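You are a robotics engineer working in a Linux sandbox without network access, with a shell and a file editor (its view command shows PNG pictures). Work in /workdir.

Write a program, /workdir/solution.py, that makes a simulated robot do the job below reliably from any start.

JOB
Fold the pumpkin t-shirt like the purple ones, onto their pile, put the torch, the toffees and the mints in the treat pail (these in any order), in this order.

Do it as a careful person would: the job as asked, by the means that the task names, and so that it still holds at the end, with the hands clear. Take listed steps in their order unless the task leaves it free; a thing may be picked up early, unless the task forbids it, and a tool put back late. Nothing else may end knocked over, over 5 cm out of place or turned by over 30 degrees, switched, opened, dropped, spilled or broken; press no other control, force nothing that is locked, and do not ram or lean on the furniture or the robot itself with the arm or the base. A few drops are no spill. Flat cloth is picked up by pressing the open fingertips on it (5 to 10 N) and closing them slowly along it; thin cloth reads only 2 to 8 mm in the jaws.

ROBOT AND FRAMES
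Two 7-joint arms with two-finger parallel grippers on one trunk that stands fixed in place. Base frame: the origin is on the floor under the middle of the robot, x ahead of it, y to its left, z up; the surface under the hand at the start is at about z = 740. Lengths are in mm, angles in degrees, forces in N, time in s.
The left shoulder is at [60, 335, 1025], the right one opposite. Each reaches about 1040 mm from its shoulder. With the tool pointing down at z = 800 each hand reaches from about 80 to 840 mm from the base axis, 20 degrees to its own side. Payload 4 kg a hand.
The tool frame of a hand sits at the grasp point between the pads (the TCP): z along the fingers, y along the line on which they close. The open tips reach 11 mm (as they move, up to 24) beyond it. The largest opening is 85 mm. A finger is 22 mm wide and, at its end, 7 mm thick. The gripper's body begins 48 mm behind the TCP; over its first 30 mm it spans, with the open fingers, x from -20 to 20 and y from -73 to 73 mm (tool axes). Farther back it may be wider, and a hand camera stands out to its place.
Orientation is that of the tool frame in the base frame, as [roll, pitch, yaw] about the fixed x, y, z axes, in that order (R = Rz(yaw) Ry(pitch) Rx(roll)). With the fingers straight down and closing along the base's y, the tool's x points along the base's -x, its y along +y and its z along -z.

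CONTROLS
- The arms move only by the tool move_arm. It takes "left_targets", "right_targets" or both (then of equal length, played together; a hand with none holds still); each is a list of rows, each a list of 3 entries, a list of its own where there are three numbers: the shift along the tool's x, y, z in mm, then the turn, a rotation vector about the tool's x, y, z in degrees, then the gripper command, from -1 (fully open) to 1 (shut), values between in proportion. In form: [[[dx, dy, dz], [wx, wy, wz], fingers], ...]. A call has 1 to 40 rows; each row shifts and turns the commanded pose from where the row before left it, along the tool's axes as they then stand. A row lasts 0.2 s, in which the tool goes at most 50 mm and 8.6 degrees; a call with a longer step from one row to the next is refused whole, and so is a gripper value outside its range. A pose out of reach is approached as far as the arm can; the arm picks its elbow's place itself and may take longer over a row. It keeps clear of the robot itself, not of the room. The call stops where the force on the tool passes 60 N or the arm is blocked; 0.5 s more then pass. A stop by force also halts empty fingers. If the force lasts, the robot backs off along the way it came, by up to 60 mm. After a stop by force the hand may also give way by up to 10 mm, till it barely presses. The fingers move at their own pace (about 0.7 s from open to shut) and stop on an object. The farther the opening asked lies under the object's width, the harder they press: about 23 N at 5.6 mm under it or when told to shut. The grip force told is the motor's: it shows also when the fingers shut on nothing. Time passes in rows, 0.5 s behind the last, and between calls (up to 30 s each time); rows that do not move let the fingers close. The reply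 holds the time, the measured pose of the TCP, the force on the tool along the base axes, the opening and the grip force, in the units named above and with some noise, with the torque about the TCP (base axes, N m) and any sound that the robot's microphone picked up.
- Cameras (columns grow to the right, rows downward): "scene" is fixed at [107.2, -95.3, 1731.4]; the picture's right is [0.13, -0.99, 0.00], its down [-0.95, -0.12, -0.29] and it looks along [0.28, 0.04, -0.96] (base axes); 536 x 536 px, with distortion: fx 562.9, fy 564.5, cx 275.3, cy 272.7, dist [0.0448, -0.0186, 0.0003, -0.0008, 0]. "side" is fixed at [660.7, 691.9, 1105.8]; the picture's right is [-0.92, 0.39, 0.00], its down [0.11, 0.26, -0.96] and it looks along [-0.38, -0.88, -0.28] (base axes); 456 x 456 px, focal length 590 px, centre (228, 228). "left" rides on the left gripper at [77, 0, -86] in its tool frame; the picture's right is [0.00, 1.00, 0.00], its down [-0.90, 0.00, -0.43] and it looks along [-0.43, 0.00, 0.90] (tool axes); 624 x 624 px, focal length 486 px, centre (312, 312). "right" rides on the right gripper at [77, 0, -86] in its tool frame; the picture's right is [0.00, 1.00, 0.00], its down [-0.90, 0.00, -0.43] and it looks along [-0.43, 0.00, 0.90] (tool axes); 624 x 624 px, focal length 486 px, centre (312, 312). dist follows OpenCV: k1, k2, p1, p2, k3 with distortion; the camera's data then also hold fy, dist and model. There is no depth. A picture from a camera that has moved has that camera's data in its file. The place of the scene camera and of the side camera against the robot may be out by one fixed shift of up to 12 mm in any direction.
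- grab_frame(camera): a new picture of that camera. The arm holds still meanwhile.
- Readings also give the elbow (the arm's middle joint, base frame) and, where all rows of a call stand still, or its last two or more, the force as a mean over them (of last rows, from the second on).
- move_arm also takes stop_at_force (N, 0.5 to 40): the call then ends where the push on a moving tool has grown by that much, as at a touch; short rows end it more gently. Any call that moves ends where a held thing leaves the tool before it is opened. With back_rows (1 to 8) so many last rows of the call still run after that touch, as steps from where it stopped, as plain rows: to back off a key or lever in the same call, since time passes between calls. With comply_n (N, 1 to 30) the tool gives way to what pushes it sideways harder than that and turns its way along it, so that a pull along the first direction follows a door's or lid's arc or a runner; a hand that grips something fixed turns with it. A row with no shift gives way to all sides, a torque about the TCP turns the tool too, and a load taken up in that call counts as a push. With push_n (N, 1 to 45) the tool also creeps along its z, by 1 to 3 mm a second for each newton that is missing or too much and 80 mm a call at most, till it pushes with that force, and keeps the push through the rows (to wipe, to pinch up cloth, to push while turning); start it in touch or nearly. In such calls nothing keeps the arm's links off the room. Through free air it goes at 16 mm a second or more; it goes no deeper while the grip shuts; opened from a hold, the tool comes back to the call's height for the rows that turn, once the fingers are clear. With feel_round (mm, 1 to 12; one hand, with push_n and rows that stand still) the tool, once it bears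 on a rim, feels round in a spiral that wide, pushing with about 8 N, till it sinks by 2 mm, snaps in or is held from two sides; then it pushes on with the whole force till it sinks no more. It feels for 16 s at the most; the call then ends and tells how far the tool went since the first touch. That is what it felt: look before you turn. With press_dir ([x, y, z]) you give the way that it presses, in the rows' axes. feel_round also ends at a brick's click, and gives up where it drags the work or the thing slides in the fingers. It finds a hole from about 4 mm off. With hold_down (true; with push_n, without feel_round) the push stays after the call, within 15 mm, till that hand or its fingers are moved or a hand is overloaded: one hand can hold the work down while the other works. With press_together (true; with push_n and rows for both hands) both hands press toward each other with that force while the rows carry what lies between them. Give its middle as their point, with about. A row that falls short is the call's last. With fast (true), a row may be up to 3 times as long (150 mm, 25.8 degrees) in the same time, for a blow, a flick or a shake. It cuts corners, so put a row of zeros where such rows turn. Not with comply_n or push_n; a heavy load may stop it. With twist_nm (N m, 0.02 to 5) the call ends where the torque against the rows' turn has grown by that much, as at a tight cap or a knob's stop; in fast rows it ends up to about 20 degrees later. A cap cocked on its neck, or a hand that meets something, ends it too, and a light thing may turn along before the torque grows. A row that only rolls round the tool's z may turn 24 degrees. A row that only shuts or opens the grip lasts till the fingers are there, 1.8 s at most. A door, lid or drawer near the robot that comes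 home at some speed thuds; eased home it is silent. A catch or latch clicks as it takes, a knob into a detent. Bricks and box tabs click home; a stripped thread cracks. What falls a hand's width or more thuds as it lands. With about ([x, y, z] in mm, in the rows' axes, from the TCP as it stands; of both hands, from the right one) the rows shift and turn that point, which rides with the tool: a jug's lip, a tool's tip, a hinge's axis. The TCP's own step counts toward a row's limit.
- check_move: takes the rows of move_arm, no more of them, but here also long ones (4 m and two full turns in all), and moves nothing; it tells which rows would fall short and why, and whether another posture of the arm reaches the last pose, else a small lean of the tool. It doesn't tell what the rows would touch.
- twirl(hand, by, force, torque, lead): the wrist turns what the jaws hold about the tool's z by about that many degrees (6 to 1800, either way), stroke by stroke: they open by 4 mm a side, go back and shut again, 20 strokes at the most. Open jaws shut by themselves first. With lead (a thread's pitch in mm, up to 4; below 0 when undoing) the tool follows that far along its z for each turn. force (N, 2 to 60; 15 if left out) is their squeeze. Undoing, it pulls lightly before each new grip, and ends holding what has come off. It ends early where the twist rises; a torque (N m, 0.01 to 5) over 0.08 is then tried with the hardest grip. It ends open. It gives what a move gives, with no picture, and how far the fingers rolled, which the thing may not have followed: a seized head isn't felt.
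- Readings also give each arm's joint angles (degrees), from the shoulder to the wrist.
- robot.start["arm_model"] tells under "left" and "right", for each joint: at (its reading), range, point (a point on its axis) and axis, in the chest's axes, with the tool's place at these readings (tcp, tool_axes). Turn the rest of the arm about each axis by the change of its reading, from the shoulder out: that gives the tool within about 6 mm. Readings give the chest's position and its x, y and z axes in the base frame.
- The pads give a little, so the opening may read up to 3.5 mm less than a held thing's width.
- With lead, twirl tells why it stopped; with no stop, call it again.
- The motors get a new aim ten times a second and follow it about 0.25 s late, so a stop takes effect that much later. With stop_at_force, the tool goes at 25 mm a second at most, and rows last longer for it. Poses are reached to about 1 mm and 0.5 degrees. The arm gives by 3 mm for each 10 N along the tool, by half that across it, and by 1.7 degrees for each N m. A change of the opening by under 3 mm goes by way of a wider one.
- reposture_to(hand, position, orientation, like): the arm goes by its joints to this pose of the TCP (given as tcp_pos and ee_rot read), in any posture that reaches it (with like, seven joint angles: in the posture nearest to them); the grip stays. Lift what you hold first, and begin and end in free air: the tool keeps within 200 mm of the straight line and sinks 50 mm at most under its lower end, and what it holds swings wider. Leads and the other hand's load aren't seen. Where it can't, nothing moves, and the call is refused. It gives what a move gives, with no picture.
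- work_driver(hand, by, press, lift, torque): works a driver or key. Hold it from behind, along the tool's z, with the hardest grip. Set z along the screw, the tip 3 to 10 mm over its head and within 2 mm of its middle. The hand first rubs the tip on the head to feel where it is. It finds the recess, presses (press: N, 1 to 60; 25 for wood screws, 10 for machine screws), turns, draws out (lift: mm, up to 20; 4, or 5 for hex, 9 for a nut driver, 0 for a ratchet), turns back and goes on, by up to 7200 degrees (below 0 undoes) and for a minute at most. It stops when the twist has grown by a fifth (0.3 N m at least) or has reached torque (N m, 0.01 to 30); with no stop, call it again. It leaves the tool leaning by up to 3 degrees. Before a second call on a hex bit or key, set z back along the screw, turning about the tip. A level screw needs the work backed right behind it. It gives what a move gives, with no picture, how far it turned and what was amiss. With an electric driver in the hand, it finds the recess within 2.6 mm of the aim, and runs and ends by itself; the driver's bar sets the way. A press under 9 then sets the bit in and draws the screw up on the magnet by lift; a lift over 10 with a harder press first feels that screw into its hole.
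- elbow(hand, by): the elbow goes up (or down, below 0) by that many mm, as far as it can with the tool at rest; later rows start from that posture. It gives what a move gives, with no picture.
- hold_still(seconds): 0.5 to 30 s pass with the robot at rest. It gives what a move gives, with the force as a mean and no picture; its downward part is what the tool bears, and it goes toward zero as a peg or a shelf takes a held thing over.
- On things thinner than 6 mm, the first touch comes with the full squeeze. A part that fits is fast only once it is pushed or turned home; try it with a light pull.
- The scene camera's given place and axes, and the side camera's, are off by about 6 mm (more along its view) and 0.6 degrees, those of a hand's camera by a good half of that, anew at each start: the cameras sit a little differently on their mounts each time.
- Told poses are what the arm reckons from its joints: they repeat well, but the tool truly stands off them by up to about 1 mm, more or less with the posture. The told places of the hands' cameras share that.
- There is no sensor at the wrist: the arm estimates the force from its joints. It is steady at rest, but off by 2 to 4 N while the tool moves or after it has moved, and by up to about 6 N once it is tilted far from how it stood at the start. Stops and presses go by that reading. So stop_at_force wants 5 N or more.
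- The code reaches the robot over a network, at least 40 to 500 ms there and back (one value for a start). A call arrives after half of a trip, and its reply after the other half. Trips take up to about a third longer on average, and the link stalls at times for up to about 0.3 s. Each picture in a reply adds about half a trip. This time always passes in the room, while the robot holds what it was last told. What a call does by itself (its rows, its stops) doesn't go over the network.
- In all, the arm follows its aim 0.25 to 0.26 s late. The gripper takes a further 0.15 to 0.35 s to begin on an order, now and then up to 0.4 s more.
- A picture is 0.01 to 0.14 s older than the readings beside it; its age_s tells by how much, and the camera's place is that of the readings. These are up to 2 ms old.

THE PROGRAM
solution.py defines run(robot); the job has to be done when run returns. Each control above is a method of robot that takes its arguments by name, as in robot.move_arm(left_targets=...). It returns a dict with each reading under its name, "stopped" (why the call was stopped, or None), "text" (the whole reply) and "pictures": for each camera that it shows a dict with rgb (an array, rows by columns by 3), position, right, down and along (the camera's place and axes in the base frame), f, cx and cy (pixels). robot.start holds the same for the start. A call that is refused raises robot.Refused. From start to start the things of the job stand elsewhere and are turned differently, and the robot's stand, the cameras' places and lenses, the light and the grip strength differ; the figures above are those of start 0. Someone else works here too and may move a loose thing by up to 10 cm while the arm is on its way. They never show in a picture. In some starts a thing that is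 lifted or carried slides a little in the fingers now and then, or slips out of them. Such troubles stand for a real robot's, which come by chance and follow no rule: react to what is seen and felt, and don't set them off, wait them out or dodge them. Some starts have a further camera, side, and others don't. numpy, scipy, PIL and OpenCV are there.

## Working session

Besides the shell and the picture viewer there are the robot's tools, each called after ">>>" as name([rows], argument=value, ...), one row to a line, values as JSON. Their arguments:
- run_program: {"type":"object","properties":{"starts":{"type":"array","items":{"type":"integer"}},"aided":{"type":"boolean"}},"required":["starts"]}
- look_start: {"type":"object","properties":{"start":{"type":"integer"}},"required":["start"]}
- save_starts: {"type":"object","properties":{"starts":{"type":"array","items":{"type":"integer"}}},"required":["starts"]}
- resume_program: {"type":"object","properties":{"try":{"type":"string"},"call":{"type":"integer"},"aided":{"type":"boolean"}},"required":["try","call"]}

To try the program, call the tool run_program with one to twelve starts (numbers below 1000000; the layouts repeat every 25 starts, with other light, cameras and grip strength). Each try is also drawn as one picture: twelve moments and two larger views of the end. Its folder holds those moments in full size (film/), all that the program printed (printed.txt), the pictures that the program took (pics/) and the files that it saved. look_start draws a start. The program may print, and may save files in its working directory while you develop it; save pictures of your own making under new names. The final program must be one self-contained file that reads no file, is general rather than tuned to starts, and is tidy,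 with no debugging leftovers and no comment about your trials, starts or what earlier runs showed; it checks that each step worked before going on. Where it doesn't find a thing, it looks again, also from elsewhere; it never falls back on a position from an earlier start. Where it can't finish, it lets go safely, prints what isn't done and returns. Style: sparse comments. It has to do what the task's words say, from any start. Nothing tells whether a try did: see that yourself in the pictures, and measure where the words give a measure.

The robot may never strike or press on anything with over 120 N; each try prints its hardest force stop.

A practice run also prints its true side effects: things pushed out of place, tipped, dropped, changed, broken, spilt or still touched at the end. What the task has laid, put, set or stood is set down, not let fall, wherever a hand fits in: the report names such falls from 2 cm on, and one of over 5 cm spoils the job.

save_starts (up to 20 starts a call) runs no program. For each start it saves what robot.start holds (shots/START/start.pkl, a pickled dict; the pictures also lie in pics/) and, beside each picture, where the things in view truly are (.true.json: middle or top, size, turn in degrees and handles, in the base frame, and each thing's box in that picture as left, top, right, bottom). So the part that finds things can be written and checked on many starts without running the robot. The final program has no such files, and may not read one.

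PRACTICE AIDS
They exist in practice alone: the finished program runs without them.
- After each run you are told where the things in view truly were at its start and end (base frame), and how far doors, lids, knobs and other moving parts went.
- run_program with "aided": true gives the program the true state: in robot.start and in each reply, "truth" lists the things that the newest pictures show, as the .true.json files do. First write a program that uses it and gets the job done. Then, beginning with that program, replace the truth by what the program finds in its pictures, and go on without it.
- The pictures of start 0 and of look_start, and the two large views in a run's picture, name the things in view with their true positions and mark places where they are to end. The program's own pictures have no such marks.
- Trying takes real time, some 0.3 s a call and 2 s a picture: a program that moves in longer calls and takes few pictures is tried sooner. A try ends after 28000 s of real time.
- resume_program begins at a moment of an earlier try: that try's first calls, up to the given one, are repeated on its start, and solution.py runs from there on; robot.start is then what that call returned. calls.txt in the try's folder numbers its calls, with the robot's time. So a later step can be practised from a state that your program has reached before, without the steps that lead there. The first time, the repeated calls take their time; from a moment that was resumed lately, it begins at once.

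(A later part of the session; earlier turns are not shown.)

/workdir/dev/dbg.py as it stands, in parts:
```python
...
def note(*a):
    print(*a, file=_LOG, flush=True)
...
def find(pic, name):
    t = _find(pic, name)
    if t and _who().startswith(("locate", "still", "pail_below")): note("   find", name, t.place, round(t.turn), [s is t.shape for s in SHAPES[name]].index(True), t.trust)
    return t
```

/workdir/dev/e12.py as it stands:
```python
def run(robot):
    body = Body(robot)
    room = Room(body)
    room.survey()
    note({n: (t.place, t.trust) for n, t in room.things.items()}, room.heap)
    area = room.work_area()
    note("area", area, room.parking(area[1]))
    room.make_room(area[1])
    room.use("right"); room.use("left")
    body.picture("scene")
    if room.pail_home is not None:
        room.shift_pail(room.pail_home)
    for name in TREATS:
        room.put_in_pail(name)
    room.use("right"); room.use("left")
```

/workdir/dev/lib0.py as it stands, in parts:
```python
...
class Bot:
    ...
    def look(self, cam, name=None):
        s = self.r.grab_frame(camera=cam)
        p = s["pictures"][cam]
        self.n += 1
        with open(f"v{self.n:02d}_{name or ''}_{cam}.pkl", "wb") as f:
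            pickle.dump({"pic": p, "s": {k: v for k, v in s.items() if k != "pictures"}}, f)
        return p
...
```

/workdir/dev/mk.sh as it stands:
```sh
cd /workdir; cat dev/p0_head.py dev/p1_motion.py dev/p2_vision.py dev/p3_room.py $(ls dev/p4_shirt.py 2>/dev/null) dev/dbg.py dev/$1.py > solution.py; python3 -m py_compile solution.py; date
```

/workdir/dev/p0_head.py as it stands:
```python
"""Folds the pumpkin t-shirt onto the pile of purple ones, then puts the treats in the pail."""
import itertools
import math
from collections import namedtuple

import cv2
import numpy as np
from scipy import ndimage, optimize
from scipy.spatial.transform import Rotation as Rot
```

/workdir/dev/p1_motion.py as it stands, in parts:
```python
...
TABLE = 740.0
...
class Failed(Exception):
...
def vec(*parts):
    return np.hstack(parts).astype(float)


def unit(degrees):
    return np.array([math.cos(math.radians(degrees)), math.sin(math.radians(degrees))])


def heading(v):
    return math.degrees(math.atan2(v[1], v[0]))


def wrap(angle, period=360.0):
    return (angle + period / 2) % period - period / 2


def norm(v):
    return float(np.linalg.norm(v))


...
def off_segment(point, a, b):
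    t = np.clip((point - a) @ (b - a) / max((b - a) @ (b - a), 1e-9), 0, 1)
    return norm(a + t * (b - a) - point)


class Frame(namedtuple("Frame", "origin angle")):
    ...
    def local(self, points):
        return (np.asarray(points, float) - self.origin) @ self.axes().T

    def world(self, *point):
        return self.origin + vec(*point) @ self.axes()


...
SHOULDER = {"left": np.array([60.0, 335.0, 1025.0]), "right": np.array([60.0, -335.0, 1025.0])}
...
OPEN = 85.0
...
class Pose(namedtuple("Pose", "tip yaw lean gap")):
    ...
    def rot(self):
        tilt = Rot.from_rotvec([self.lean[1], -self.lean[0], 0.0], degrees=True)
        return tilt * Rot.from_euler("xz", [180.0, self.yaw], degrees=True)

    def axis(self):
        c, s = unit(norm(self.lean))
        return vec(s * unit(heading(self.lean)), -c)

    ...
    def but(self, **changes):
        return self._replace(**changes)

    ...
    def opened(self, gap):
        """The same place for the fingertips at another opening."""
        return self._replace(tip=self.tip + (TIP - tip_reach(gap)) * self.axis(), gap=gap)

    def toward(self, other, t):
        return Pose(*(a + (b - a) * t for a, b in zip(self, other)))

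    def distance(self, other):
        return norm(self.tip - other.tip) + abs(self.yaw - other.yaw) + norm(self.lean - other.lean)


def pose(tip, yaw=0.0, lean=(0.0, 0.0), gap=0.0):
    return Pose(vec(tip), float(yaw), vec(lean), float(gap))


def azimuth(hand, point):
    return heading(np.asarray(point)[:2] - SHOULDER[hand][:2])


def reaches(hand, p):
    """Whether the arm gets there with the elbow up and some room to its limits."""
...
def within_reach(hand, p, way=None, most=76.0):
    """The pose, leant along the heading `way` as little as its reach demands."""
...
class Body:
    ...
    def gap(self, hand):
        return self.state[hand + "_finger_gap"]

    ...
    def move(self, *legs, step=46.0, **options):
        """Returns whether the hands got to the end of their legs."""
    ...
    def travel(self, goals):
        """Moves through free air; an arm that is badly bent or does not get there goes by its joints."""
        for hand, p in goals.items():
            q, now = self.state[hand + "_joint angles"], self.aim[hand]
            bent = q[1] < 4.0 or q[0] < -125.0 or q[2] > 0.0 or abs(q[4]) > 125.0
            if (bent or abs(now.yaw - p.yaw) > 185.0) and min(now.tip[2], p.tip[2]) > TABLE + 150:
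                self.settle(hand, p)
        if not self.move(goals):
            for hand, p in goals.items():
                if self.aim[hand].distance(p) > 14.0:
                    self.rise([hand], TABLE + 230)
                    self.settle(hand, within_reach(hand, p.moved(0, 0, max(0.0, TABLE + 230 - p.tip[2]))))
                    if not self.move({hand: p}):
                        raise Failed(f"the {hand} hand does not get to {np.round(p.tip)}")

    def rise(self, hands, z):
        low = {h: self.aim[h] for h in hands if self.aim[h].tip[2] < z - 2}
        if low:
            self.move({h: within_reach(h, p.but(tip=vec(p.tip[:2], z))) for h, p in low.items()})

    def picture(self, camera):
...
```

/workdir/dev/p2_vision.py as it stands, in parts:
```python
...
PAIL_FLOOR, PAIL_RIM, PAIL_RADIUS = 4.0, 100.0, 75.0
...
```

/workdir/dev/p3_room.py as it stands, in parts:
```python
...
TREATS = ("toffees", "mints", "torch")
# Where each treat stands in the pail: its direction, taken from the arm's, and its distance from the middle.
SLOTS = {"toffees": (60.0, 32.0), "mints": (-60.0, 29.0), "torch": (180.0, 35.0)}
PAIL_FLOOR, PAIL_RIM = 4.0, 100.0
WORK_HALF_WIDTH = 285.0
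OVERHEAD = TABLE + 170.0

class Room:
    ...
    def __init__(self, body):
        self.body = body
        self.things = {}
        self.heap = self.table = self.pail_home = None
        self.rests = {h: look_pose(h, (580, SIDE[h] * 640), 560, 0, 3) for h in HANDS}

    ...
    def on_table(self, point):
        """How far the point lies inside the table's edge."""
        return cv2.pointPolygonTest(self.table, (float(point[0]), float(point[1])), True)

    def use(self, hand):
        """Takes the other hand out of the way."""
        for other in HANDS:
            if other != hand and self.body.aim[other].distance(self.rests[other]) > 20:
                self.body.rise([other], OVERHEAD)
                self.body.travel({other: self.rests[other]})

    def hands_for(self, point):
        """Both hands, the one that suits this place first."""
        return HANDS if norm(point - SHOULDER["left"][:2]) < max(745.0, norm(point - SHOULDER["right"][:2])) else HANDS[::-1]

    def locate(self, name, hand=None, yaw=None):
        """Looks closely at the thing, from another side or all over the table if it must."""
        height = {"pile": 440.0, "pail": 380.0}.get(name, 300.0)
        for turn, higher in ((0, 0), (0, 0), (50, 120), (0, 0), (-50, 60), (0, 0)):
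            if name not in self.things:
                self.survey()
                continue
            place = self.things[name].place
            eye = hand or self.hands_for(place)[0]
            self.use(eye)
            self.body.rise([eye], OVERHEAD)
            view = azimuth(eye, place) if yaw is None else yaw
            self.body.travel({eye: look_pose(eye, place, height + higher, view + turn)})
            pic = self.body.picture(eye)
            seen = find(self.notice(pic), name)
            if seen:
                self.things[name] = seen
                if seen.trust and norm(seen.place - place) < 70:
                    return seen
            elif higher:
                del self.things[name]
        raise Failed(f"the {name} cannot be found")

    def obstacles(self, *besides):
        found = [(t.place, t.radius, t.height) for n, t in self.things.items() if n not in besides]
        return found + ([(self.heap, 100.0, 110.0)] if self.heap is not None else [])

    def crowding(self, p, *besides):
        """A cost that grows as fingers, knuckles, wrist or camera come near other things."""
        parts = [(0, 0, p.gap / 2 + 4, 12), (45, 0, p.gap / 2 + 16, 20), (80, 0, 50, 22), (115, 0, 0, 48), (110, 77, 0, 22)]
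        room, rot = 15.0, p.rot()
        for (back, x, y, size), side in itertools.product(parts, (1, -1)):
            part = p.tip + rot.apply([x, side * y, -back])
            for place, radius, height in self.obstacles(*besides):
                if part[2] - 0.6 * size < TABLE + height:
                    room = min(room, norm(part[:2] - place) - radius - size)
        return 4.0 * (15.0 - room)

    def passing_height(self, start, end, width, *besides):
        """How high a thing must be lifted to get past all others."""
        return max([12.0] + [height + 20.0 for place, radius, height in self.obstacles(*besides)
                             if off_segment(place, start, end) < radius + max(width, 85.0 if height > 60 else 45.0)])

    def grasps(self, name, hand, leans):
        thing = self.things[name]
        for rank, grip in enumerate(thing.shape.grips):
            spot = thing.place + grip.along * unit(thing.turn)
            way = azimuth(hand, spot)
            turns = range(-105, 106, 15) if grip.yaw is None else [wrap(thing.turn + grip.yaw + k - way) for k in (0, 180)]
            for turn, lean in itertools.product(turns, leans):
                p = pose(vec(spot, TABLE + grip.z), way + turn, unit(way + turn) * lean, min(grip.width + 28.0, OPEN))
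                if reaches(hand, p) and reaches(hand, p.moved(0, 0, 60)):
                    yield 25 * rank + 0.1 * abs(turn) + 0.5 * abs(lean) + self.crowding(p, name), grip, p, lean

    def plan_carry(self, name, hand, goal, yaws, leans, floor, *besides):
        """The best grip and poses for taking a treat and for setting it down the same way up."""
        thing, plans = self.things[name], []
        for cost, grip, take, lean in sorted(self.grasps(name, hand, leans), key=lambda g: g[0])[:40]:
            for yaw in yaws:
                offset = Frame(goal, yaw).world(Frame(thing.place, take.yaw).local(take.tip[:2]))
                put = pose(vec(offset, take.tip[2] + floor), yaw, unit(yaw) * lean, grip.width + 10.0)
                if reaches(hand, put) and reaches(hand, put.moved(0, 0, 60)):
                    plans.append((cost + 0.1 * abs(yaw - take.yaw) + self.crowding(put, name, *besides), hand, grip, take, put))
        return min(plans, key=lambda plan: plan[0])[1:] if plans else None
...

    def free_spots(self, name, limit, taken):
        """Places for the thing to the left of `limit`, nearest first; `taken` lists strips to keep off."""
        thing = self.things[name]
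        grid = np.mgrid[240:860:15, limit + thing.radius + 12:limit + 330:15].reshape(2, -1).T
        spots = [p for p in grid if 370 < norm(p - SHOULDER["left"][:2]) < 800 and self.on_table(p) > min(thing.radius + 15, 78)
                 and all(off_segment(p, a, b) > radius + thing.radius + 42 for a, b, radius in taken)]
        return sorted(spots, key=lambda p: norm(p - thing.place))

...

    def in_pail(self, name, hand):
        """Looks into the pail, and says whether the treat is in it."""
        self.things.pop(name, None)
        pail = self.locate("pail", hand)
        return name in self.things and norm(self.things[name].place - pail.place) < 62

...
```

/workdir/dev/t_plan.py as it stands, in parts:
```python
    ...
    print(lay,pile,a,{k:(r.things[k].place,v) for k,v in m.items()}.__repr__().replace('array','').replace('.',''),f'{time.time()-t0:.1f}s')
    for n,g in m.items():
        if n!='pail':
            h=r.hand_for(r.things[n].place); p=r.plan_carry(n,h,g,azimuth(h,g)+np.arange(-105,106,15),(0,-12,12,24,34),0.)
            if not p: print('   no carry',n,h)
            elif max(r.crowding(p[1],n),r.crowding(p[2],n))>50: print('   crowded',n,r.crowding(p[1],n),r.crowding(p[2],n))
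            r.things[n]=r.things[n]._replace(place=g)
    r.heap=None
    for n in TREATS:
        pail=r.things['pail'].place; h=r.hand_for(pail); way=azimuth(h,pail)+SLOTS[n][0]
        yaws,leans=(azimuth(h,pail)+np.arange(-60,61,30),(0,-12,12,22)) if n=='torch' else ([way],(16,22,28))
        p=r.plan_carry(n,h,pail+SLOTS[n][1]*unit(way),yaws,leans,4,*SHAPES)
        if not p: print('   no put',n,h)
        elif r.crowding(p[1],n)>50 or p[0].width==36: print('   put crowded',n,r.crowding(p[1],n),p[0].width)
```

```bash
cd /workdir/dev; python3 - <<'EOF'
s=open('p3_room.py').read()
head=s[:s.index("    def obstacles(self")]
head=head.replace('''SLOTS = {"toffees": (60.0, 32.0), "mints": (-60.0, 29.0), "torch": (180.0, 35.0)}
PAIL_FLOOR, PAIL_RIM = 4.0, 100.0
''','''SLOTS = {"toffees": (75.0, 32.0), "mints": (-75.0, 29.0), "torch": (165.0, 37.0)}
''').replace("OVERHEAD = TABLE + 170.0","OVERHEAD, SKIM = TABLE + 170.0, 12.0").replace('"pail": 380.0}.get(name, 300.0)','"pail": 380.0}.get(name, 330.0)')
head=head.replace("< max(745.0, norm","< max(715.0, norm")
planner=s[s.index("    def free_spots(self"):s.index("    def in_pail(self")]
mid='''    def obstacles(self, *besides):
        found = [(t.place, t.radius, t.height) for n, t in self.things.items() if n not in besides]
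        return found + ([(self.heap, 100.0, 110.0)] if self.heap is not None else [])

    def clearance(self, p, *besides):
        """How far fingers, held thing, knuckles, wrist and camera stay from other things, up to 15 mm."""
        jaw = p.gap / 2
        parts = np.array([(0, 0, 0, 30), (0, jaw + 2, 0, 12), (0, jaw + 17, -50, 17), (0, 52, -90, 18), (0, 0, -120, 46), (77, 0, -110, 22)])
        places = p.tip + p.rot().apply(np.vstack([parts[:, :3], parts[:, :3] * (1, -1, 1)]))
        sizes = np.tile(parts[:, 3], 2)
        return min([15.0] + [np.where(places[:, 2] - 0.6 * sizes < TABLE + height,
                                      np.linalg.norm(places[:, :2] - place, axis=1) - radius - sizes, 15.0).min()
                             for place, radius, height in self.obstacles(*besides)])

    def route(self, name, hand, start, end):
        """Poses that carry a treat just clear of the table round the other things, or else over them."""
        a, b = start.moved(0, 0, SKIM).but(gap=end.gap), end.moved(0, 0, SKIM)
        least = min(self.clearance(a, name), self.clearance(b, name), 12.0) - 2.0
        vias = [a.toward(b, t).moved(aside * unit(heading(b.tip - a.tip) + 90), 0)
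                for t in (0.5, 0.25, 0.75, 0.0, 1.0) for aside in sorted(range(-280, 281, 35), key=abs)]
        for via in sorted(vias, key=lambda v: round(norm(v.tip - a.tip) + norm(b.tip - v.tip))):
            path = (p.toward(q, t) for p, q in ((via, a), (via, b)) for t in np.linspace(0, 1, 2 + int(p.distance(q) / 20)))
            if self.on_table(via.tip) > 35 and all(self.clearance(p, name) > least and reaches(hand, p) for p in path):
                return [a, via, b]
        return [a.moved(0, 0, PAIL_RIM + 15), b.moved(0, 0, PAIL_RIM + 15), b]

    def grasps(self, name, hand, leans, widest):
        thing = self.things[name]
        for rank, grip in enumerate(g for g in thing.shape.grips if g.width <= widest):
            spot = thing.place + grip.along * unit(thing.turn)
            way = azimuth(hand, spot)
            turns = range(-105, 106, 15) if grip.yaw is None else [wrap(thing.turn + grip.yaw + k - way) for k in (0, 180)]
            for turn, lean in itertools.product(turns, leans):
                p = pose(vec(spot, TABLE + grip.z), way + turn, unit(way + turn) * lean, min(grip.width + 28.0, OPEN))
                if reaches(hand, p) and reaches(hand, p.moved(0, 0, 60)):
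                    yield 15 * rank + 0.1 * abs(turn) + 0.5 * abs(lean) - 4 * self.clearance(p, name), grip, p, lean

    def plan_carry(self, name, hand, goal, yaws, leans, into_pail=False):
        """The best grip and poses for taking a treat and for setting it down the same way up."""
        thing, plans = self.things[name], []
        for cost, grip, take, lean in sorted(self.grasps(name, hand, leans, 50 if into_pail else OPEN), key=lambda g: g[0])[:40]:
            for yaw in yaws:
                spot = Frame(goal, yaw).world(Frame(thing.place, take.yaw).local(take.tip[:2]))
                put = pose(vec(spot, take.tip[2] + PAIL_FLOOR * into_pail), yaw, unit(yaw) * lean, grip.width + 7.0)
                if reaches(hand, put) and reaches(hand, put.moved(0, 0, 60)):
                    room = 0 if into_pail else self.clearance(put, name)
                    plans.append((cost + 0.1 * abs(yaw - take.yaw) - 4 * room, hand, grip, take, put))
        return min(plans, key=lambda plan: plan[0])[1:] if plans else None

    def still_there(self, name, hand, p):
        """Brings the open hand over its grasp and takes a last look."""
        thing = self.things[name]
        self.use(hand)
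        self.body.travel({hand: within_reach(hand, p.but(tip=vec(p.tip[:2], max(OVERHEAD, p.tip[2] + 110)), gap=OPEN))})
        seen = find(self.body.picture(hand), name)
        moved = not seen or norm(seen.place - thing.place) > (8.0 if seen.trust else 0.8 * thing.radius + 12.0)
        if moved and seen:
            self.things[name] = seen
        return not moved

    def take(self, name, hand, grip, p):
        body = self.body
        if not self.still_there(name, hand, p):
            return False
        body.move({hand: p.opened(p.gap).moved(0, 0, self.things[name].height - grip.z + 14)})
        if body.move({hand: p.opened(p.gap)}, stop_at_force=12.0):
            body.move({hand: p.opened(grip.width).but(gap=0.0), "rows": 5})
            if abs(body.gap(hand) - grip.width) < 7.0:
                return True
        self.let_go(hand, p.gap)
        return False

    def let_go(self, hand, gap, narrow=False):
        here = self.body.aim[hand].but(gap=gap)
        clear = here.but(tip=here.tip - 36 * here.axis())
        self.body.move({hand: here, "rows": 4}, {hand: clear, "rows": 2}, *[{hand: clear.but(gap=8.0), "rows": 4}] * narrow)
        self.body.rise([hand], OVERHEAD)

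    def lower(self, hand, p):
        """Lowers the held thing until it stands; says how far above the pose that is."""
        for _ in range(2):
            self.body.move({hand: p.but(gap=0.0).moved(0, 0, -2)}, stop_at_force=7.0)
            if self.body.aim[hand].tip[2] < p.tip[2] + 10:
                break
        return self.body.aim[hand].tip[2] - p.tip[2]

    def bring(self, hand, width, *poses):
        """Carries the held treat through these poses; says whether it is still in the fingers."""
        self.body.move(*({hand: within_reach(hand, p.but(gap=0.0))} for p in poses), step=30.0)
        if abs(self.body.gap(hand) - width) < 9.0:
            return True
        self.let_go(hand, width + 7.0, narrow=True)
        return False

    def shift_treat(self, name, goal):
        for _ in range(5):
            start = self.locate(name).place
            if norm(start - goal) < 15:
                return
            plans = (self.plan_carry(name, hand, goal, azimuth(hand, goal) + np.arange(-105, 106, 15), (0, -12, 12, 24, 34))
                     for hand in self.hands_for(start))
            plan = next(filter(None, plans), None)
            if not plan:
                break
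            hand, grip, take, put = plan
            route = self.route(name, hand, take, put)
            if self.take(name, hand, grip, take) and self.bring(hand, grip.width, *route):
                self.lower(hand, put)
                self.let_go(hand, put.gap + 6.0)
                self.things[name] = self.things[name]._replace(place=goal)
                return
        raise Failed(f"the {name} cannot be moved aside")

    def shift_pail(self, goal):
        """Carries the pail by its rim, just clear of the table and without turning it."""
        body, hand = self.body, "left"
        for _ in range(6):
            start = self.locate("pail", hand).place
            if norm(start - goal) < 15:
                return
            self.clear_way(start, goal)
            way, plans = azimuth(hand, (start + goal) / 2), []
            for turn, side, lean in itertools.product(range(-90, 91, 15), (1, -1), (0, 10, 20, 30, 40)):
                out = unit(way + turn + side * 90)
                ends = [pose(vec(at + 73 * out, TABLE + PAIL_RIM - 28), way + turn, unit(way + turn) * lean - 5.5 * out, 40.0)
                        for at in (start, goal)]
                path = [ends[0].toward(ends[1], t) for t in np.linspace(0, 1, 7)]
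                if all(reaches(hand, p.moved(0, 0, z)) for p in path[::3] for z in (0, 40)):
                    plans.append((0.1 * abs(turn) + lean - 4 * min(self.clearance(p, "pail") for p in path), *ends))
            if not plans:
                break
            _, take, put = min(plans, key=lambda plan: plan[0])
            if not self.still_there("pail", hand, take):
                continue
            body.move({hand: take.moved(0, 0, 45)})
            if body.move({hand: take}, stop_at_force=10.0):
                body.move({hand: take.but(gap=0.0), "rows": 5})
                shut = [p.but(gap=0.0).moved(0, 0, z) for p, z in ((take, SKIM), (put, SKIM), (put, 1.0))]
                if body.gap(hand) > 1.0 and body.move(*({hand: p, "rows": 2} for p in shut), step=25.0):
                    self.things["pail"] = self.things["pail"]._replace(place=goal)
            self.let_go(hand, take.gap)
        raise Failed("the pail cannot be moved")

    def clear_way(self, start, goal):
        for name in TREATS:
            thing = self.things[name]
            if norm(thing.place - start) > PAIL_RADIUS and off_segment(thing.place, start, goal) < PAIL_RADIUS + thing.radius + 5:
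                self.shift_treat(name, self.handy_spot(name, "left", (start, goal)))

    def handy_spot(self, name, hand, strip):
        """A free place off the pail's strip from which this hand can take the treat."""
        wish = SHOULDER[hand][:2] + 540 * unit(azimuth(hand, self.things[name].place))
        spots = [p for p in wish + np.mgrid[-300:301:20, -300:301:20].reshape(2, -1).T
                 if self.on_table(p) > 60 and off_segment(p, *strip) > PAIL_RADIUS + 75
                 and all(norm(p - place) > radius + 85 for place, radius, _ in self.obstacles(name))]
        return min(spots, key=lambda p: norm(p - wish), default=self.things[name].place)

'''
tail='''    def ready_pail(self):
        """Brings the pail back to its place, or a little nearer if the hands could not fill it there."""
        home = self.locate("pail").place if self.pail_home is None else self.pail_home
        hand = self.hands_for(home)[0]
        goal = home - unit(azimuth(hand, home)) * np.clip(norm(home - SHOULDER[hand][:2]) - 705.0, 0.0, 35.0)
        if self.pail_home is not None or norm(goal - home) > 15:
            self.shift_pail(goal)
        self.pail_home = None

    def in_pail(self, name, hand):
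        """Looks into the pail, and says whether the treat is in it."""
        before = self.things.pop(name)
        pail = self.locate("pail", hand)
        seen = self.things.get(name)
        self.things[name] = seen or before
        return bool(seen) and norm(seen.place - pail.place) < PAIL_RADIUS - 13

    def plan_slot(self, name, hand):
        pail = self.things["pail"].place
        turn, offset = SLOTS[name]
        if name != "torch":
            yaws, leans = [self.slot_way + turn], (20, 26)
        elif self.things[name].height > 70:
            yaws, leans = self.slot_way + wrap(turn, 180) + np.arange(-20, 21, 20), (0, -12, 12, 22)
        else:
            yaws, leans, offset = [self.slot_way], (0, 12, 22), 0.0
        return self.plan_carry(name, hand, pail + offset * unit(self.slot_way + turn), yaws, leans, True)

    def beside_pail(self, name, hand, take, put):
        """A pose on the table, turned as it has to go in, from which the treat is lifted over the rim."""
        spots = [put.but(tip=vec(self.things["pail"].place + 165 * unit(a), take.tip[2])) for a in range(0, 360, 20)]
        spots = [p for p in spots if reaches(hand, p) and self.on_table(p.tip) > 45]
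        return min(spots, key=lambda p: p.distance(take) - 20 * self.clearance(p, name), default=take)

    def lift_in(self, hand, width, beside, put):
        """Lifts the held treat over the rim and sets it down inside, or back where the pail is not found."""
        body, planned, clear = self.body, self.things["pail"].place, PAIL_RIM + 25
        if not self.bring(hand, width, beside.moved(0, 0, clear), put.moved(0, 0, clear)):
            return
        pail = rim_in(body.picture(hand), planned)
        if pail is not None and norm(pail - planned) < 40:
            put = put.moved(pail - planned, 0)
            if not self.bring(hand, width, put.moved(0, 0, clear), put.moved(0, 0, 45)):
                return
            if self.lower(hand, put) < 40:
                return self.let_go(hand, put.gap, narrow=width > 32)
        if self.bring(hand, width, put.moved(0, 0, clear), beside.moved(0, 0, clear), beside.moved(0, 0, 25)):
            self.lower(hand, beside)
            self.let_go(hand, put.gap + 6.0)

    def put_in_pail(self, name):
        for _ in range(6):
            thing = self.locate(name)
            pail = self.things["pail"].place
            if norm(thing.place - pail) < PAIL_RADIUS - 13:
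                return
            hand = self.hands_for(pail)[0]
            if self.slot_way is None:
                self.slot_way = azimuth(hand, pail)
            plan = self.plan_slot(name, hand)
            if not plan:
                self.ready_pail()
                self.shift_treat(name, self.handy_spot(name, hand, (pail, pail)))
                continue
            _, grip, take, put = plan
            beside = self.beside_pail(name, hand, take, put)
            route = self.route(name, hand, take, beside)
            if not self.take(name, hand, grip, take):
                continue
            if self.bring(hand, grip.width, *route):
                self.lift_in(hand, grip.width, beside, put)
            self.things[name] = thing._replace(place=self.body.aim[hand].tip[:2], trust=0)
            if self.in_pail(name, hand):
                return
        raise Failed(f"the {name} did not get into the pail")

'''
head=head.replace("self.heap = self.table = self.pail_home = None","self.heap = self.table = self.pail_home = self.slot_way = None")
open('p3_room.py','w').write(head+mid+planner+tail)
s=open('p1_motion.py').read()
s=s.replace("bent = q[1] < 4.0 or q[0] < -125.0 or","bent = q[1] < 4.0 or q[0] < -80.0 and now.distance(p) > 150 or")
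open('p1_motion.py','w').write(s)
s=open('e12.py').read()
s=s.replace('''    if room.pail_home is not None:
        room.shift_pail(room.pail_home)
''','''    room.ready_pail()
''')
open('e12.py','w').write(s)
s=open('dbg.py').read()
s=s.replace('"pail_below"))','"xx"))')
s+='''_rim = rim_in
def rim_in(pic, guess):
    r = _rim(pic, guess); note("   rim", guess, r); return r
'''
open('dbg.py','w').write(s)
s=open('t_plan.py').read()
s=s[:s.index("    for n,g in m.items():")]+'''    for n,g in m.items():
        if n!='pail':
            t0=time.time()
            p=next(filter(None,(r.plan_carry(n,h,g,azimuth(h,g)+np.arange(-105,106,15),(0,-12,12,24,34)) for h in r.hands_for(r.things[n].place))),None)
            if not p: print('   no carry',n); continue
            ro=r.route(n,p[0],p[2],p[3]); c=min(r.clearance(p[2],n),r.clearance(p[3],n))
            if c<5 or ro[0].tip[2]>850 or time.time()-t0>2: print('   shift',n,p[0],round(c),'HIGH' if ro[0].tip[2]>850 else '',f'{time.time()-t0:.1f}s')
            r.things[n]=r.things[n]._replace(place=g)
    r.heap=None
    pail=r.things['pail'].place; h=r.hands_for(pail)[0]; r.slot_way=azimuth(h,pail); print('   D',h,round(norm(pail-SHOULDER[h][:2])))
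    for n in TREATS:
        p=r.plan_slot(n,h)
        if not p:
            g=r.handy_spot(n,h,(pail,pail)); r.things[n]=r.things[n]._replace(place=g); p=r.plan_slot(n,h); print('   handy',n,g,bool(p))
            if not p: continue
        be=r.beside_pail(n,h,p[2],p[3]); ro=r.route(n,h,p[2],be); c=min(r.clearance(p[2],n),r.clearance(be,n))
        if c<5 or ro[0].tip[2]>850: print('   put',n,round(r.clearance(p[2],n)),round(r.clearance(be,n)),'HIGH' if ro[0].tip[2]>850 else '')
        r.things[n]=r.things[n]._replace(place=pail)
'''
open('t_plan.py','w').write(s)
EOF
python3 t_plan.py 2>&1 | cut -c1-200
```

```text
0 [ 505. -684.] [345. -55.] {'toffees': (([498, 200]), ([705, 266])), 'mints': (([336,  12]), ([810, 275])), 'torch': (([402, 203]), ([690, 352])), 'pail': (([551, -10]), ([555, 317]))} 0.6s
   shift mints left 15 HIGH 0.2s
   D left 600
1 [ 555. -585.] [345.   0.] {'toffees': (([424,  -3]), ([510, 321])), 'mints': (([440, 135]), ([435, 390])), 'torch': (([417, 285]), ([540, 407])), 'pail': (([701, 123]), ([705, 372]))} 0.7s
   D left 675
2 [ 655. -635.] [441.  -5.] {'toffees': (([543, 297]), ([465, 346])), 'mints': (([639, 216]), ([570, 400])), 'torch': (([572,  39]), ([855, 402])), 'pail': (([716,  56]), ([720, 367]))} 0.5s
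   D left 713
3 [ 555. -235.] [345. 150.] {'mints': (([516, 381]), ([465, 480])), 'torch': (([495, 284]), ([555, 512])), 'pail': (([700, 426]), ([705, 522]))} 0.4s
   D left 646
   put toffees 15 15 HIGH
4 [ 655. -535.] [441.   0.] {'toffees': (([606, 313]), ([510, 351])), 'mints': (([464, 253]), ([465, 450])), 'torch': (([504, 169]), ([555, 482])), 'pail': (([663, 135]), ([660, 372]))} 0.9s
   D left 635
5 [ 655. -835.] [ 441. -205.] {'toffees': (([541,  82]), ([465, 131])), 'mints': (([ 504, -146]), ([540, 200])), 'torch': (([ 489, -286]), ([840, 172])), 'pail': (([ 694, -152]), ([690, 167]))} 0.2s
   D right 660
   handy torch [513. -41.] True
6 [ 555. -335.] [345.  50.] {'toffees': (([520, 297]), ([540, 386]))} 0.1s
   D left 672
7 [ 505. -584.] [345.   1.] {'toffees': (([431, 145]), ([435, 322])), 'mints': (([520,  10]), ([480, 421])), 'torch': (([328, 178]), ([780, 318])), 'pail': (([628, 197]), ([630, 373]))} 1.0s
   shift mints left 15 HIGH 0.3s
   D left 585
8 [ 455. -435.] [345.   0.] {'mints': (([354, 158]), ([420, 435])), 'torch': (([258, 202]), ([390, 527])), 'pail': (([575, 238]), ([570, 372]))} 0.7s
   D left 524
9 [ 605. -585.] [391.   0.] {'toffees': (([471, 284]), ([510, 366])), 'mints': (([474, -47]), ([435, 435])), 'torch': (([438, 146]), ([540, 452])), 'pail': (([689, 166]), ([690, 372]))} 0.7s
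   shift mints left 15 HIGH 0.2s
   D left 651
10 [ 455. -635.] [345.  -5.] {'toffees': (([335, 144]), ([435, 316])), 'mints': (([431,  10]), ([750, 325])), 'torch': (([430,  91]), ([450, 402])), 'pail': (([594,  55]), ([600, 367]))} 0.7s
   shift mints left 15 HIGH 0.1s
   D left 603
11 [ 455. -735.] [ 345. -105.] {'toffees': (([521,  -9]), ([585, 216])), 'mints': (([280, -99]), ([690, 225])), 'torch': (([362,  15]), ([570, 302])), 'pail': (([ 441, -157]), ([435, 267]))} 0.9s
   shift mints left 15 HIGH 0.2s
   D left 622
12 [ 525. -491.] [ 345. -106.] {'toffees': (([478, 109]), ([495, 335]))} 0.8s
   shift toffees left 15 HIGH 0.4s
   D left 577
   handy mints [506. 154.] True
13 [ 490. -502.] [345.   8.] {'toffees': (([530, 187]), ([540, 344])), 'mints': (([479, 263]), ([480, 443])), 'pail': (([687, 107]), ([690, 380]))} 0.7s
   shift mints left 15 HIGH 0.1s
   D left 667
14 [ 518. -660.] [345. -30.] {'toffees': (([477,  26]), ([480, 291])), 'mints': (([385, 116]), ([795, 300])), 'torch': (([435, -54]), ([435, 377])), 'pail': (([636,  90]), ([630, 342]))} 0.5s
   D left 626
   handy mints [599. 309.] True
15 [ 447. -552.] [345.   8.] {'toffees': (([259, 266]), ([435, 359])), 'mints': (([405, 182]), ([420, 458])), 'torch': (([426, 267]), ([735, 325])), 'pail': (([590, 123]), ([585, 380]))} 0.5s
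   shift mints left 15 HIGH 0.1s
   D left 571
16 [ 609. -329.] [395.  56.] {'torch': (([466, 293]), ([525, 373])), 'pail': (([679, 364]), ([675, 428]))} 0.1s
   D left 620
   handy mints [572. 489.] True
17 [ 483. -706.] [345. -80.] {'toffees': (([ 328, -103]), ([660, 241])), 'mints': (([294, 229]), ([720, 325])), 'torch': (([334, 109]), ([765, 237])), 'pail': (([516, 137]), ([510, 292]))} 0.4s
   shift mints left 15 HIGH 0.1s
   D left 497
18 incomplete
19 [ 481. -639.] [345.  -5.] {'toffees': (([401, -13]), ([720, 316])), 'mints': (([504, 219]), ([795, 385])), 'torch': (([398, 120]), ([435, 402])), 'pail': (([563,  83]), ([570, 367]))} 0.5s
   shift toffees left 15 HIGH 0.2s
   D left 563
20 [ 505. -435.] [345. -50.] {'toffees': (([376, 207]), ([405, 481]))} 0.3s
   D left 641
21 [ 745. -640.] [531. -30.] {'toffees': (([480, -45]), ([780, 291])), 'mints': (([506, 105]), ([765, 390])), 'torch': (([633, 242]), ([855, 347])), 'pail': (([676,  71]), ([615, 342]))} 0.9s
   shift toffees left 15 HIGH 0.2s
   D left 670
22 [ 549. -586.] [345.  -1.] {'toffees': (([421, -10]), ([435, 320])), 'mints': (([502, 222]), ([540, 329])), 'torch': (([510, -10]), ([480, 406])), 'pail': (([716,  82]), ([720, 371]))} 0.7s
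   D left 703
   put mints -1 15 
23 [ 503. -485.] [345.   0.] {'toffees': (([369, -11]), ([405, 471])), 'mints': (([298,  40]), ([510, 480])), 'pail': (([619, 184]), ([615, 372]))} 0.5s
   D left 579
   put toffees 15 15 HIGH
24 [ 534. -522.] [345. -12.] {'toffees': (([284,  20]), ([435, 309])), 'mints': (([338, 227]), ([435, 408])), 'torch': (([376, 107]), ([405, 500])), 'pail': (([580, 106]), ([585, 360]))} 0.8s
   shift toffees left 15 HIGH 0.2s
   D left 568
```

```bash
cd /workdir/dev; python3 - <<'EOF'
s=open('p3_room.py').read()
old=s[s.index("        vias = [a.toward(b, t)"):s.index("    def grasps(self")]
new='''        corners = [place + (radius + (105 if height > 60 else 60)) * unit(angle)
                   for place, radius, height in self.obstacles(name, "pile") for angle in range(0, 360, 30)]
        stops = [a, b]
        for corner in corners:
            gone, left = norm(corner - a.tip[:2]), norm(corner - b.tip[:2])
            stop = a.toward(b, gone / (gone + left)).but(tip=vec(corner, a.tip[2]))
            if self.on_table(corner) > 35:
                stops.append(stop)

        def free(p, q):
            between = (p.toward(q, t) for t in np.linspace(0, 1, 3 + int(p.distance(q) / 20))[1:])
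            return all(self.clearance(r, name) > least and reaches(hand, r) for r in between)

        queue, reached = [(0.0, 0.0, (0,))], set()
        while queue:
            _, length, path = heapq.heappop(queue)
            if path[-1] in reached or len(path) > 1 and not free(stops[path[-2]], stops[path[-1]]):
                continue
            if path[-1] == 1:
                return [stops[i] for i in path]
            reached.add(path[-1])
            for i in set(range(len(stops))) - reached:
                longer = length + norm(stops[i].tip - stops[path[-1]].tip) + 20
                heapq.heappush(queue, (longer + norm(stops[i].tip - b.tip), longer, path + (i,)))
        return [a.moved(0, 0, PAIL_RIM + 15), b.moved(0, 0, PAIL_RIM + 15), b]

'''
s=s.replace(old,new)
s=s.replace('''            for name in TREATS:
                thing = self.things[name]
                if name in in_way or''','''            for name in sorted(TREATS, key=lambda n: -self.things[n].place[1]):
                thing = self.things[name]
                if name in in_way or''')
open('p3_room.py','w').write(s)
s=open('p0_head.py').read()
s=s.replace("import itertools","import heapq\nimport itertools")
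open('p0_head.py','w').write(s)
EOF
python3 t_plan.py 2>&1 | cut -c1-200 | grep -v "   D "
```

```text
0 [ 505. -684.] [345. -55.] {'torch': (([402, 203]), ([705, 262])), 'toffees': (([498, 200]), ([705, 356])), 'mints': (([336,  12]), ([810, 275])), 'pail': (([551, -10]), ([555, 317]))} 0.6s
1 [ 555. -585.] [345.   0.] {'torch': (([417, 285]), ([450, 362])), 'mints': (([440, 135]), ([540, 330])), 'toffees': (([424,  -3]), ([510, 426])), 'pail': (([701, 123]), ([705, 372]))} 0.7s
2 [ 655. -635.] [441.  -5.] {'toffees': (([543, 297]), ([465, 346])), 'mints': (([639, 216]), ([570, 400])), 'torch': (([572,  39]), ([855, 402])), 'pail': (([716,  56]), ([720, 367]))} 0.3s
3 [ 555. -235.] [345. 150.] {'mints': (([516, 381]), ([465, 480])), 'torch': (([495, 284]), ([555, 512])), 'pail': (([700, 426]), ([705, 522]))} 0.2s
4 [ 655. -535.] [441.   0.] {'toffees': (([606, 313]), ([510, 351])), 'mints': (([464, 253]), ([465, 450])), 'torch': (([504, 169]), ([555, 482])), 'pail': (([663, 135]), ([660, 372]))} 0.6s
5 [ 655. -835.] [ 441. -205.] {'toffees': (([541,  82]), ([465, 131])), 'mints': (([ 504, -146]), ([540, 200])), 'torch': (([ 489, -286]), ([840, 172])), 'pail': (([ 694, -152]), ([690, 167]))} 0.2s
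   handy torch [513. -41.] True
6 [ 555. -335.] [345.  50.] {'toffees': (([520, 297]), ([540, 386]))} 0.1s
7 [ 505. -584.] [345.   1.] {'torch': (([328, 178]), ([435, 318])), 'toffees': (([431, 145]), ([480, 397])), 'mints': (([520,  10]), ([780, 331])), 'pail': (([628, 197]), ([630, 373]))} 0.6s
8 [ 455. -435.] [345.   0.] {'torch': (([258, 202]), ([435, 407])), 'mints': (([354, 158]), ([390, 510])), 'pail': (([575, 238]), ([570, 372]))} 0.5s
9 [ 605. -585.] [391.   0.] {'toffees': (([471, 284]), ([510, 366])), 'torch': (([438, 146]), ([435, 422])), 'mints': (([474, -47]), ([840, 330])), 'pail': (([689, 166]), ([690, 372]))} 0.4s
10 [ 455. -635.] [345.  -5.] {'toffees': (([335, 144]), ([435, 316])), 'torch': (([430,  91]), ([450, 402])), 'mints': (([431,  10]), ([750, 325])), 'pail': (([594,  55]), ([600, 367]))} 0.4s
11 [ 455. -735.] [ 345. -105.] {'torch': (([362,  15]), ([585, 212])), 'toffees': (([521,  -9]), ([675, 216])), 'mints': (([280, -99]), ([780, 225])), 'pail': (([ 441, -157]), ([435, 267]))} 0.5s
12 [ 525. -491.] [ 345. -106.] {'toffees': (([478, 109]), ([495, 335]))} 0.5s
   shift toffees left 15 HIGH 0.8s
   handy mints [506. 154.] True
13 [ 490. -502.] [345.   8.] {'mints': (([479, 263]), ([510, 368])), 'toffees': (([530, 187]), ([450, 449])), 'pail': (([687, 107]), ([690, 380]))} 0.6s
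14 [ 518. -660.] [345. -30.] {'mints': (([385, 116]), ([435, 300])), 'toffees': (([477,  26]), ([780, 291])), 'torch': (([435, -54]), ([495, 377])), 'pail': (([636,  90]), ([630, 342]))} 0.7s
15 [ 447. -552.] [345.   8.] {'torch': (([426, 267]), ([435, 355])), 'toffees': (([259, 266]), ([420, 449])), 'mints': (([405, 182]), ([750, 338])), 'pail': (([590, 123]), ([585, 380]))} 0.6s
16 [ 609. -329.] [395.  56.] {'torch': (([466, 293]), ([525, 373])), 'pail': (([679, 364]), ([675, 428]))} 0.2s
   handy mints [572. 489.] True
17 [ 483. -706.] [345. -80.] {'mints': (([294, 229]), ([660, 295])), 'torch': (([334, 109]), ([750, 237])), 'toffees': (([ 328, -103]), ([765, 331])), 'pail': (([516, 137]), ([510, 292]))} 0.5s
   shift mints left 15 HIGH 0.1s
   shift toffees left 15 HIGH 1.0s
   put toffees 15 11 HIGH
18 incomplete
19 [ 481. -639.] [345.  -5.] {'mints': (([504, 219]), ([720, 325])), 'torch': (([398, 120]), ([435, 402])), 'toffees': (([401, -13]), ([825, 316])), 'pail': (([563,  83]), ([570, 367]))} 0.6s
20 [ 505. -435.] [345. -50.] {'toffees': (([376, 207]), ([405, 481]))} 0.2s
21 [ 745. -640.] [531. -30.] {'torch': (([633, 242]), ([765, 302])), 'mints': (([506, 105]), ([810, 390])), 'toffees': (([480, -45]), ([855, 291])), 'pail': (([676,  71]), ([615, 342]))} 0.5s
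   shift mints left 15 HIGH 0.2s
   handy mints [599. 374.] True
22 [ 549. -586.] [345.  -1.] {'mints': (([502, 222]), ([480, 329])), 'toffees': (([421, -10]), ([570, 380])), 'torch': (([510, -10]), ([450, 421])), 'pail': (([716,  82]), ([720, 371]))} 0.5s
23 [ 503. -485.] [345.   0.] {'mints': (([298,  40]), ([405, 480])), 'toffees': (([369, -11]), ([510, 471])), 'pail': (([619, 184]), ([615, 372]))} 0.5s
24 [ 534. -522.] [345. -12.] {'mints': (([338, 227]), ([435, 363])), 'torch': (([376, 107]), ([465, 455])), 'toffees': (([284,  20]), ([390, 504])), 'pail': (([580, 106]), ([585, 360]))} 0.8s
   put toffees 15 15 HIGH
```

```bash
cd /workdir; sh dev/mk.sh e12
```

```text
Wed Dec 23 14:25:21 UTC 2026
```

>>> run_program(starts=[825,826,827,828,830,831], aided=true)

```text
start 825: the program ran to its end; ended at 236 s after 136 calls; force stops 0; side effects: treat mints was dropped, not set down; picture: runs/017_start825/film.png
truly, at the start (base frame, mm): pumpkin t-shirt middle [573.0, -347.0, 775.0], its own corners (two of the hem, then the upper outer ends) [[528.0, -357.0, 743.0], [570.0, -359.0, 741.0], [626.0, -414.0, 741.0], [544.0, -247.0, 741.0]], the middle of its top edge [625.0, -327.0, 746.0], 21% lying open; torch middle [402.0, 203.0, 782.0], turned 5.0 degrees; treat pail top [551.0, -10.0, 744.0], turned 165.0 degrees; toffees middle [498.0, 201.0, 755.0], turned -78.0 degrees; mints middle [336.0, 12.0, 752.0], turned 129.0 degrees; treat pail middle [551.0, -10.0, 790.0], turned 165.0 degrees
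truly, at the end (base frame, mm): pumpkin t-shirt middle [573.0, -347.0, 775.0], its own corners (two of the hem, then the upper outer ends) [[528.0, -357.0, 743.0], [570.0, -359.0, 741.0], [626.0, -414.0, 741.0], [544.0, -247.0, 741.0]], the middle of its top edge [625.0, -327.0, 746.0], 21% lying open; torch middle [508.0, 32.0, 811.0], turned 0.0 degrees; treat pail top [551.0, 9.0, 744.0], turned 164.0 degrees; toffees middle [553.0, 39.0, 759.0], turned -141.0 degrees; mints middle [526.0, -9.0, 762.0], turned 98.0 degrees; folded t-shirt middle [505.0, -684.0, 771.0], turned -89.0 degrees; folded t-shirt middle [515.0, -680.0, 750.0], turned -91.0 degrees

start 826: the program ran to its end; ended at 226 s after 125 calls; force stops 0; side effects: none; picture: runs/017_start826/film.png
truly, at the start (base frame, mm): pumpkin t-shirt middle [569.0, -141.0, 775.0], its own corners (two of the hem, then the upper outer ends) [[525.0, -155.0, 743.0], [566.0, -154.0, 741.0], [628.0, -203.0, 741.0], [530.0, -44.0, 741.0]], the middle of its top edge [618.0, -117.0, 747.0], 21% lying open; torch middle [417.0, 285.0, 782.0], turned -63.0 degrees; treat pail top [701.0, 123.0, 744.0], turned -81.0 degrees; toffees middle [424.0, -3.0, 755.0], turned 31.0 degrees; mints middle [440.0, 135.0, 752.0], turned 91.0 degrees; treat pail middle [701.0, 123.0, 790.0], turned -81.0 degrees
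truly, at the end (base frame, mm): pumpkin t-shirt middle [569.0, -141.0, 775.0], its own corners (two of the hem, then the upper outer ends) [[525.0, -155.0, 743.0], [566.0, -154.0, 741.0], [628.0, -203.0, 741.0], [530.0, -44.0, 741.0]], the middle of its top edge [618.0, -117.0, 747.0], 21% lying open; torch middle [673.0, 148.0, 786.0], turned -68.0 degrees; treat pail top [703.0, 128.0, 744.0], turned -84.0 degrees; toffees middle [719.0, 155.0, 759.0], turned 54.0 degrees; mints middle [702.0, 100.0, 756.0], turned 87.0 degrees; folded t-shirt middle [555.0, -584.0, 771.0], turned -89.0 degrees

start 827: the program ran to its end; ended at 246 s after 126 calls; force stops 0; side effects: none; picture: runs/017_start827/film.png
truly, at the start (base frame, mm): pumpkin t-shirt middle [625.0, -214.0, 775.0], its own corners (two of the hem, then the upper outer ends) [[586.0, -237.0, 743.0], [626.0, -227.0, 741.0], [696.0, -262.0, 741.0], [567.0, -128.0, 741.0]], the middle of its top edge [669.0, -180.0, 746.0], 21% lying open; torch middle [572.0, 39.0, 782.0], turned 42.0 degrees; treat pail top [716.0, 56.0, 744.0], turned -118.0 degrees; toffees middle [543.0, 297.0, 755.0], turned -171.0 degrees; mints middle [639.0, 216.0, 752.0], turned -67.0 degrees; treat pail middle [716.0, 56.0, 790.0], turned -118.0 degrees
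truly, at the end (base frame, mm): pumpkin t-shirt middle [625.0, -214.0, 775.0], its own corners (two of the hem, then the upper outer ends) [[586.0, -237.0, 743.0], [626.0, -227.0, 741.0], [696.0, -262.0, 741.0], [567.0, -128.0, 741.0]], the middle of its top edge [669.0, -180.0, 746.0], 21% lying open; torch middle [689.0, 89.0, 786.0], turned 10.0 degrees; treat pail top [715.0, 64.0, 744.0], turned -113.0 degrees; toffees middle [736.0, 89.0, 759.0], turned -92.0 degrees; mints middle [711.0, 36.0, 756.0], turned -97.0 degrees

start 828: the program ran to its end; ended at 212 s after 112 calls; force stops 0; side effects: none; picture: runs/017_start828/film.png
truly, at the start (base frame, mm): pumpkin t-shirt middle [605.0, 165.0, 775.0], its own corners (two of the hem, then the upper outer ends) [[561.0, 153.0, 743.0], [602.0, 152.0, 741.0], [661.0, 100.0, 741.0], [571.0, 264.0, 741.0]], the middle of its top edge [656.0, 187.0, 746.0], 21% lying open; torch middle [495.0, 284.0, 782.0], turned 105.0 degrees; treat pail top [700.0, 426.0, 744.0], turned -107.0 degrees; toffees middle [436.0, 688.0, 755.0], turned 118.0 degrees; mints middle [516.0, 381.0, 752.0], turned -92.0 degrees; treat pail middle [700.0, 426.0, 790.0], turned -107.0 degrees; folded t-shirt middle [555.0, -235.0, 771.0], turned -89.0 degrees
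truly, at the end (base frame, mm): pumpkin t-shirt middle [605.0, 165.0, 775.0], its own corners (two of the hem, then the upper outer ends) [[561.0, 153.0, 743.0], [602.0, 152.0, 741.0], [661.0, 100.0, 741.0], [571.0, 264.0, 741.0]], the middle of its top edge [656.0, 187.0, 746.0], 21% lying open; torch middle [662.0, 436.0, 786.0], turned 95.0 degrees; treat pail top [698.0, 431.0, 744.0], turned -110.0 degrees; toffees middle [700.0, 462.0, 759.0], turned 159.0 degrees; mints middle [709.0, 407.0, 756.0], turned 114.0 degrees

start 830: the program ran to its end; ended at 359 s after 175 calls; force stops 0; side effects: none; picture: runs/017_start830/film.png
truly, at the start (base frame, mm): pumpkin t-shirt middle [728.0, -419.0, 775.0], its own corners (two of the hem, then the upper outer ends) [[684.0, -433.0, 743.0], [725.0, -432.0, 741.0], [786.0, -481.0, 741.0], [689.0, -322.0, 741.0]], the middle of its top edge [777.0, -395.0, 746.0], 21% lying open; torch middle [489.0, -287.0, 782.0], turned -123.0 degrees; treat pail top [694.0, -152.0, 744.0], turned -92.0 degrees; toffees middle [541.0, 82.0, 755.0], turned -176.0 degrees; mints middle [504.0, -146.0, 752.0], turned 150.0 degrees
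truly, at the end (base frame, mm): pumpkin t-shirt middle [728.0, -419.0, 775.0], its own corners (two of the hem, then the upper outer ends) [[684.0, -433.0, 743.0], [725.0, -432.0, 741.0], [786.0, -481.0, 741.0], [689.0, -322.0, 741.0]], the middle of its top edge [777.0, -395.0, 746.0], 21% lying open; torch middle [654.0, -150.0, 786.0], turned -119.0 degrees; treat pail top [691.0, -148.0, 744.0], turned -98.0 degrees; toffees middle [690.0, -119.0, 759.0], turned -134.0 degrees; mints middle [706.0, -170.0, 756.0], turned 122.0 degrees

start 831: the program ran to its end; ended at 171 s after 77 calls; force stops 0; side effects: none; picture: runs/017_start831/film.png
truly, at the start (base frame, mm): pumpkin t-shirt middle [561.0, 68.0, 775.0], its own corners (two of the hem, then the upper outer ends) [[521.0, 46.0, 743.0], [561.0, 55.0, 741.0], [630.0, 18.0, 741.0], [505.0, 156.0, 741.0]], the middle of its top edge [605.0, 101.0, 747.0], 21% lying open; torch middle [564.0, 581.0, 782.0], turned 26.0 degrees; treat pail top [722.0, 448.0, 744.0], turned -107.0 degrees; toffees middle [520.0, 297.0, 755.0], turned -96.0 degrees; mints middle [473.0, 512.0, 752.0], turned -8.0 degrees; treat pail middle [722.0, 448.0, 790.0], turned -107.0 degrees
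truly, at the end (base frame, mm): pumpkin t-shirt middle [561.0, 68.0, 775.0], its own corners (two of the hem, then the upper outer ends) [[521.0, 46.0, 743.0], [561.0, 55.0, 741.0], [630.0, 18.0, 741.0], [505.0, 156.0, 741.0]], the middle of its top edge [605.0, 101.0, 747.0], 21% lying open; torch middle [687.0, 451.0, 786.0], turned 15.0 degrees; treat pail top [723.0, 447.0, 744.0], turned -106.0 degrees; toffees middle [726.0, 476.0, 759.0], turned -19.0 degrees; mints middle [734.0, 422.0, 756.0], turned -65.0 degrees
```

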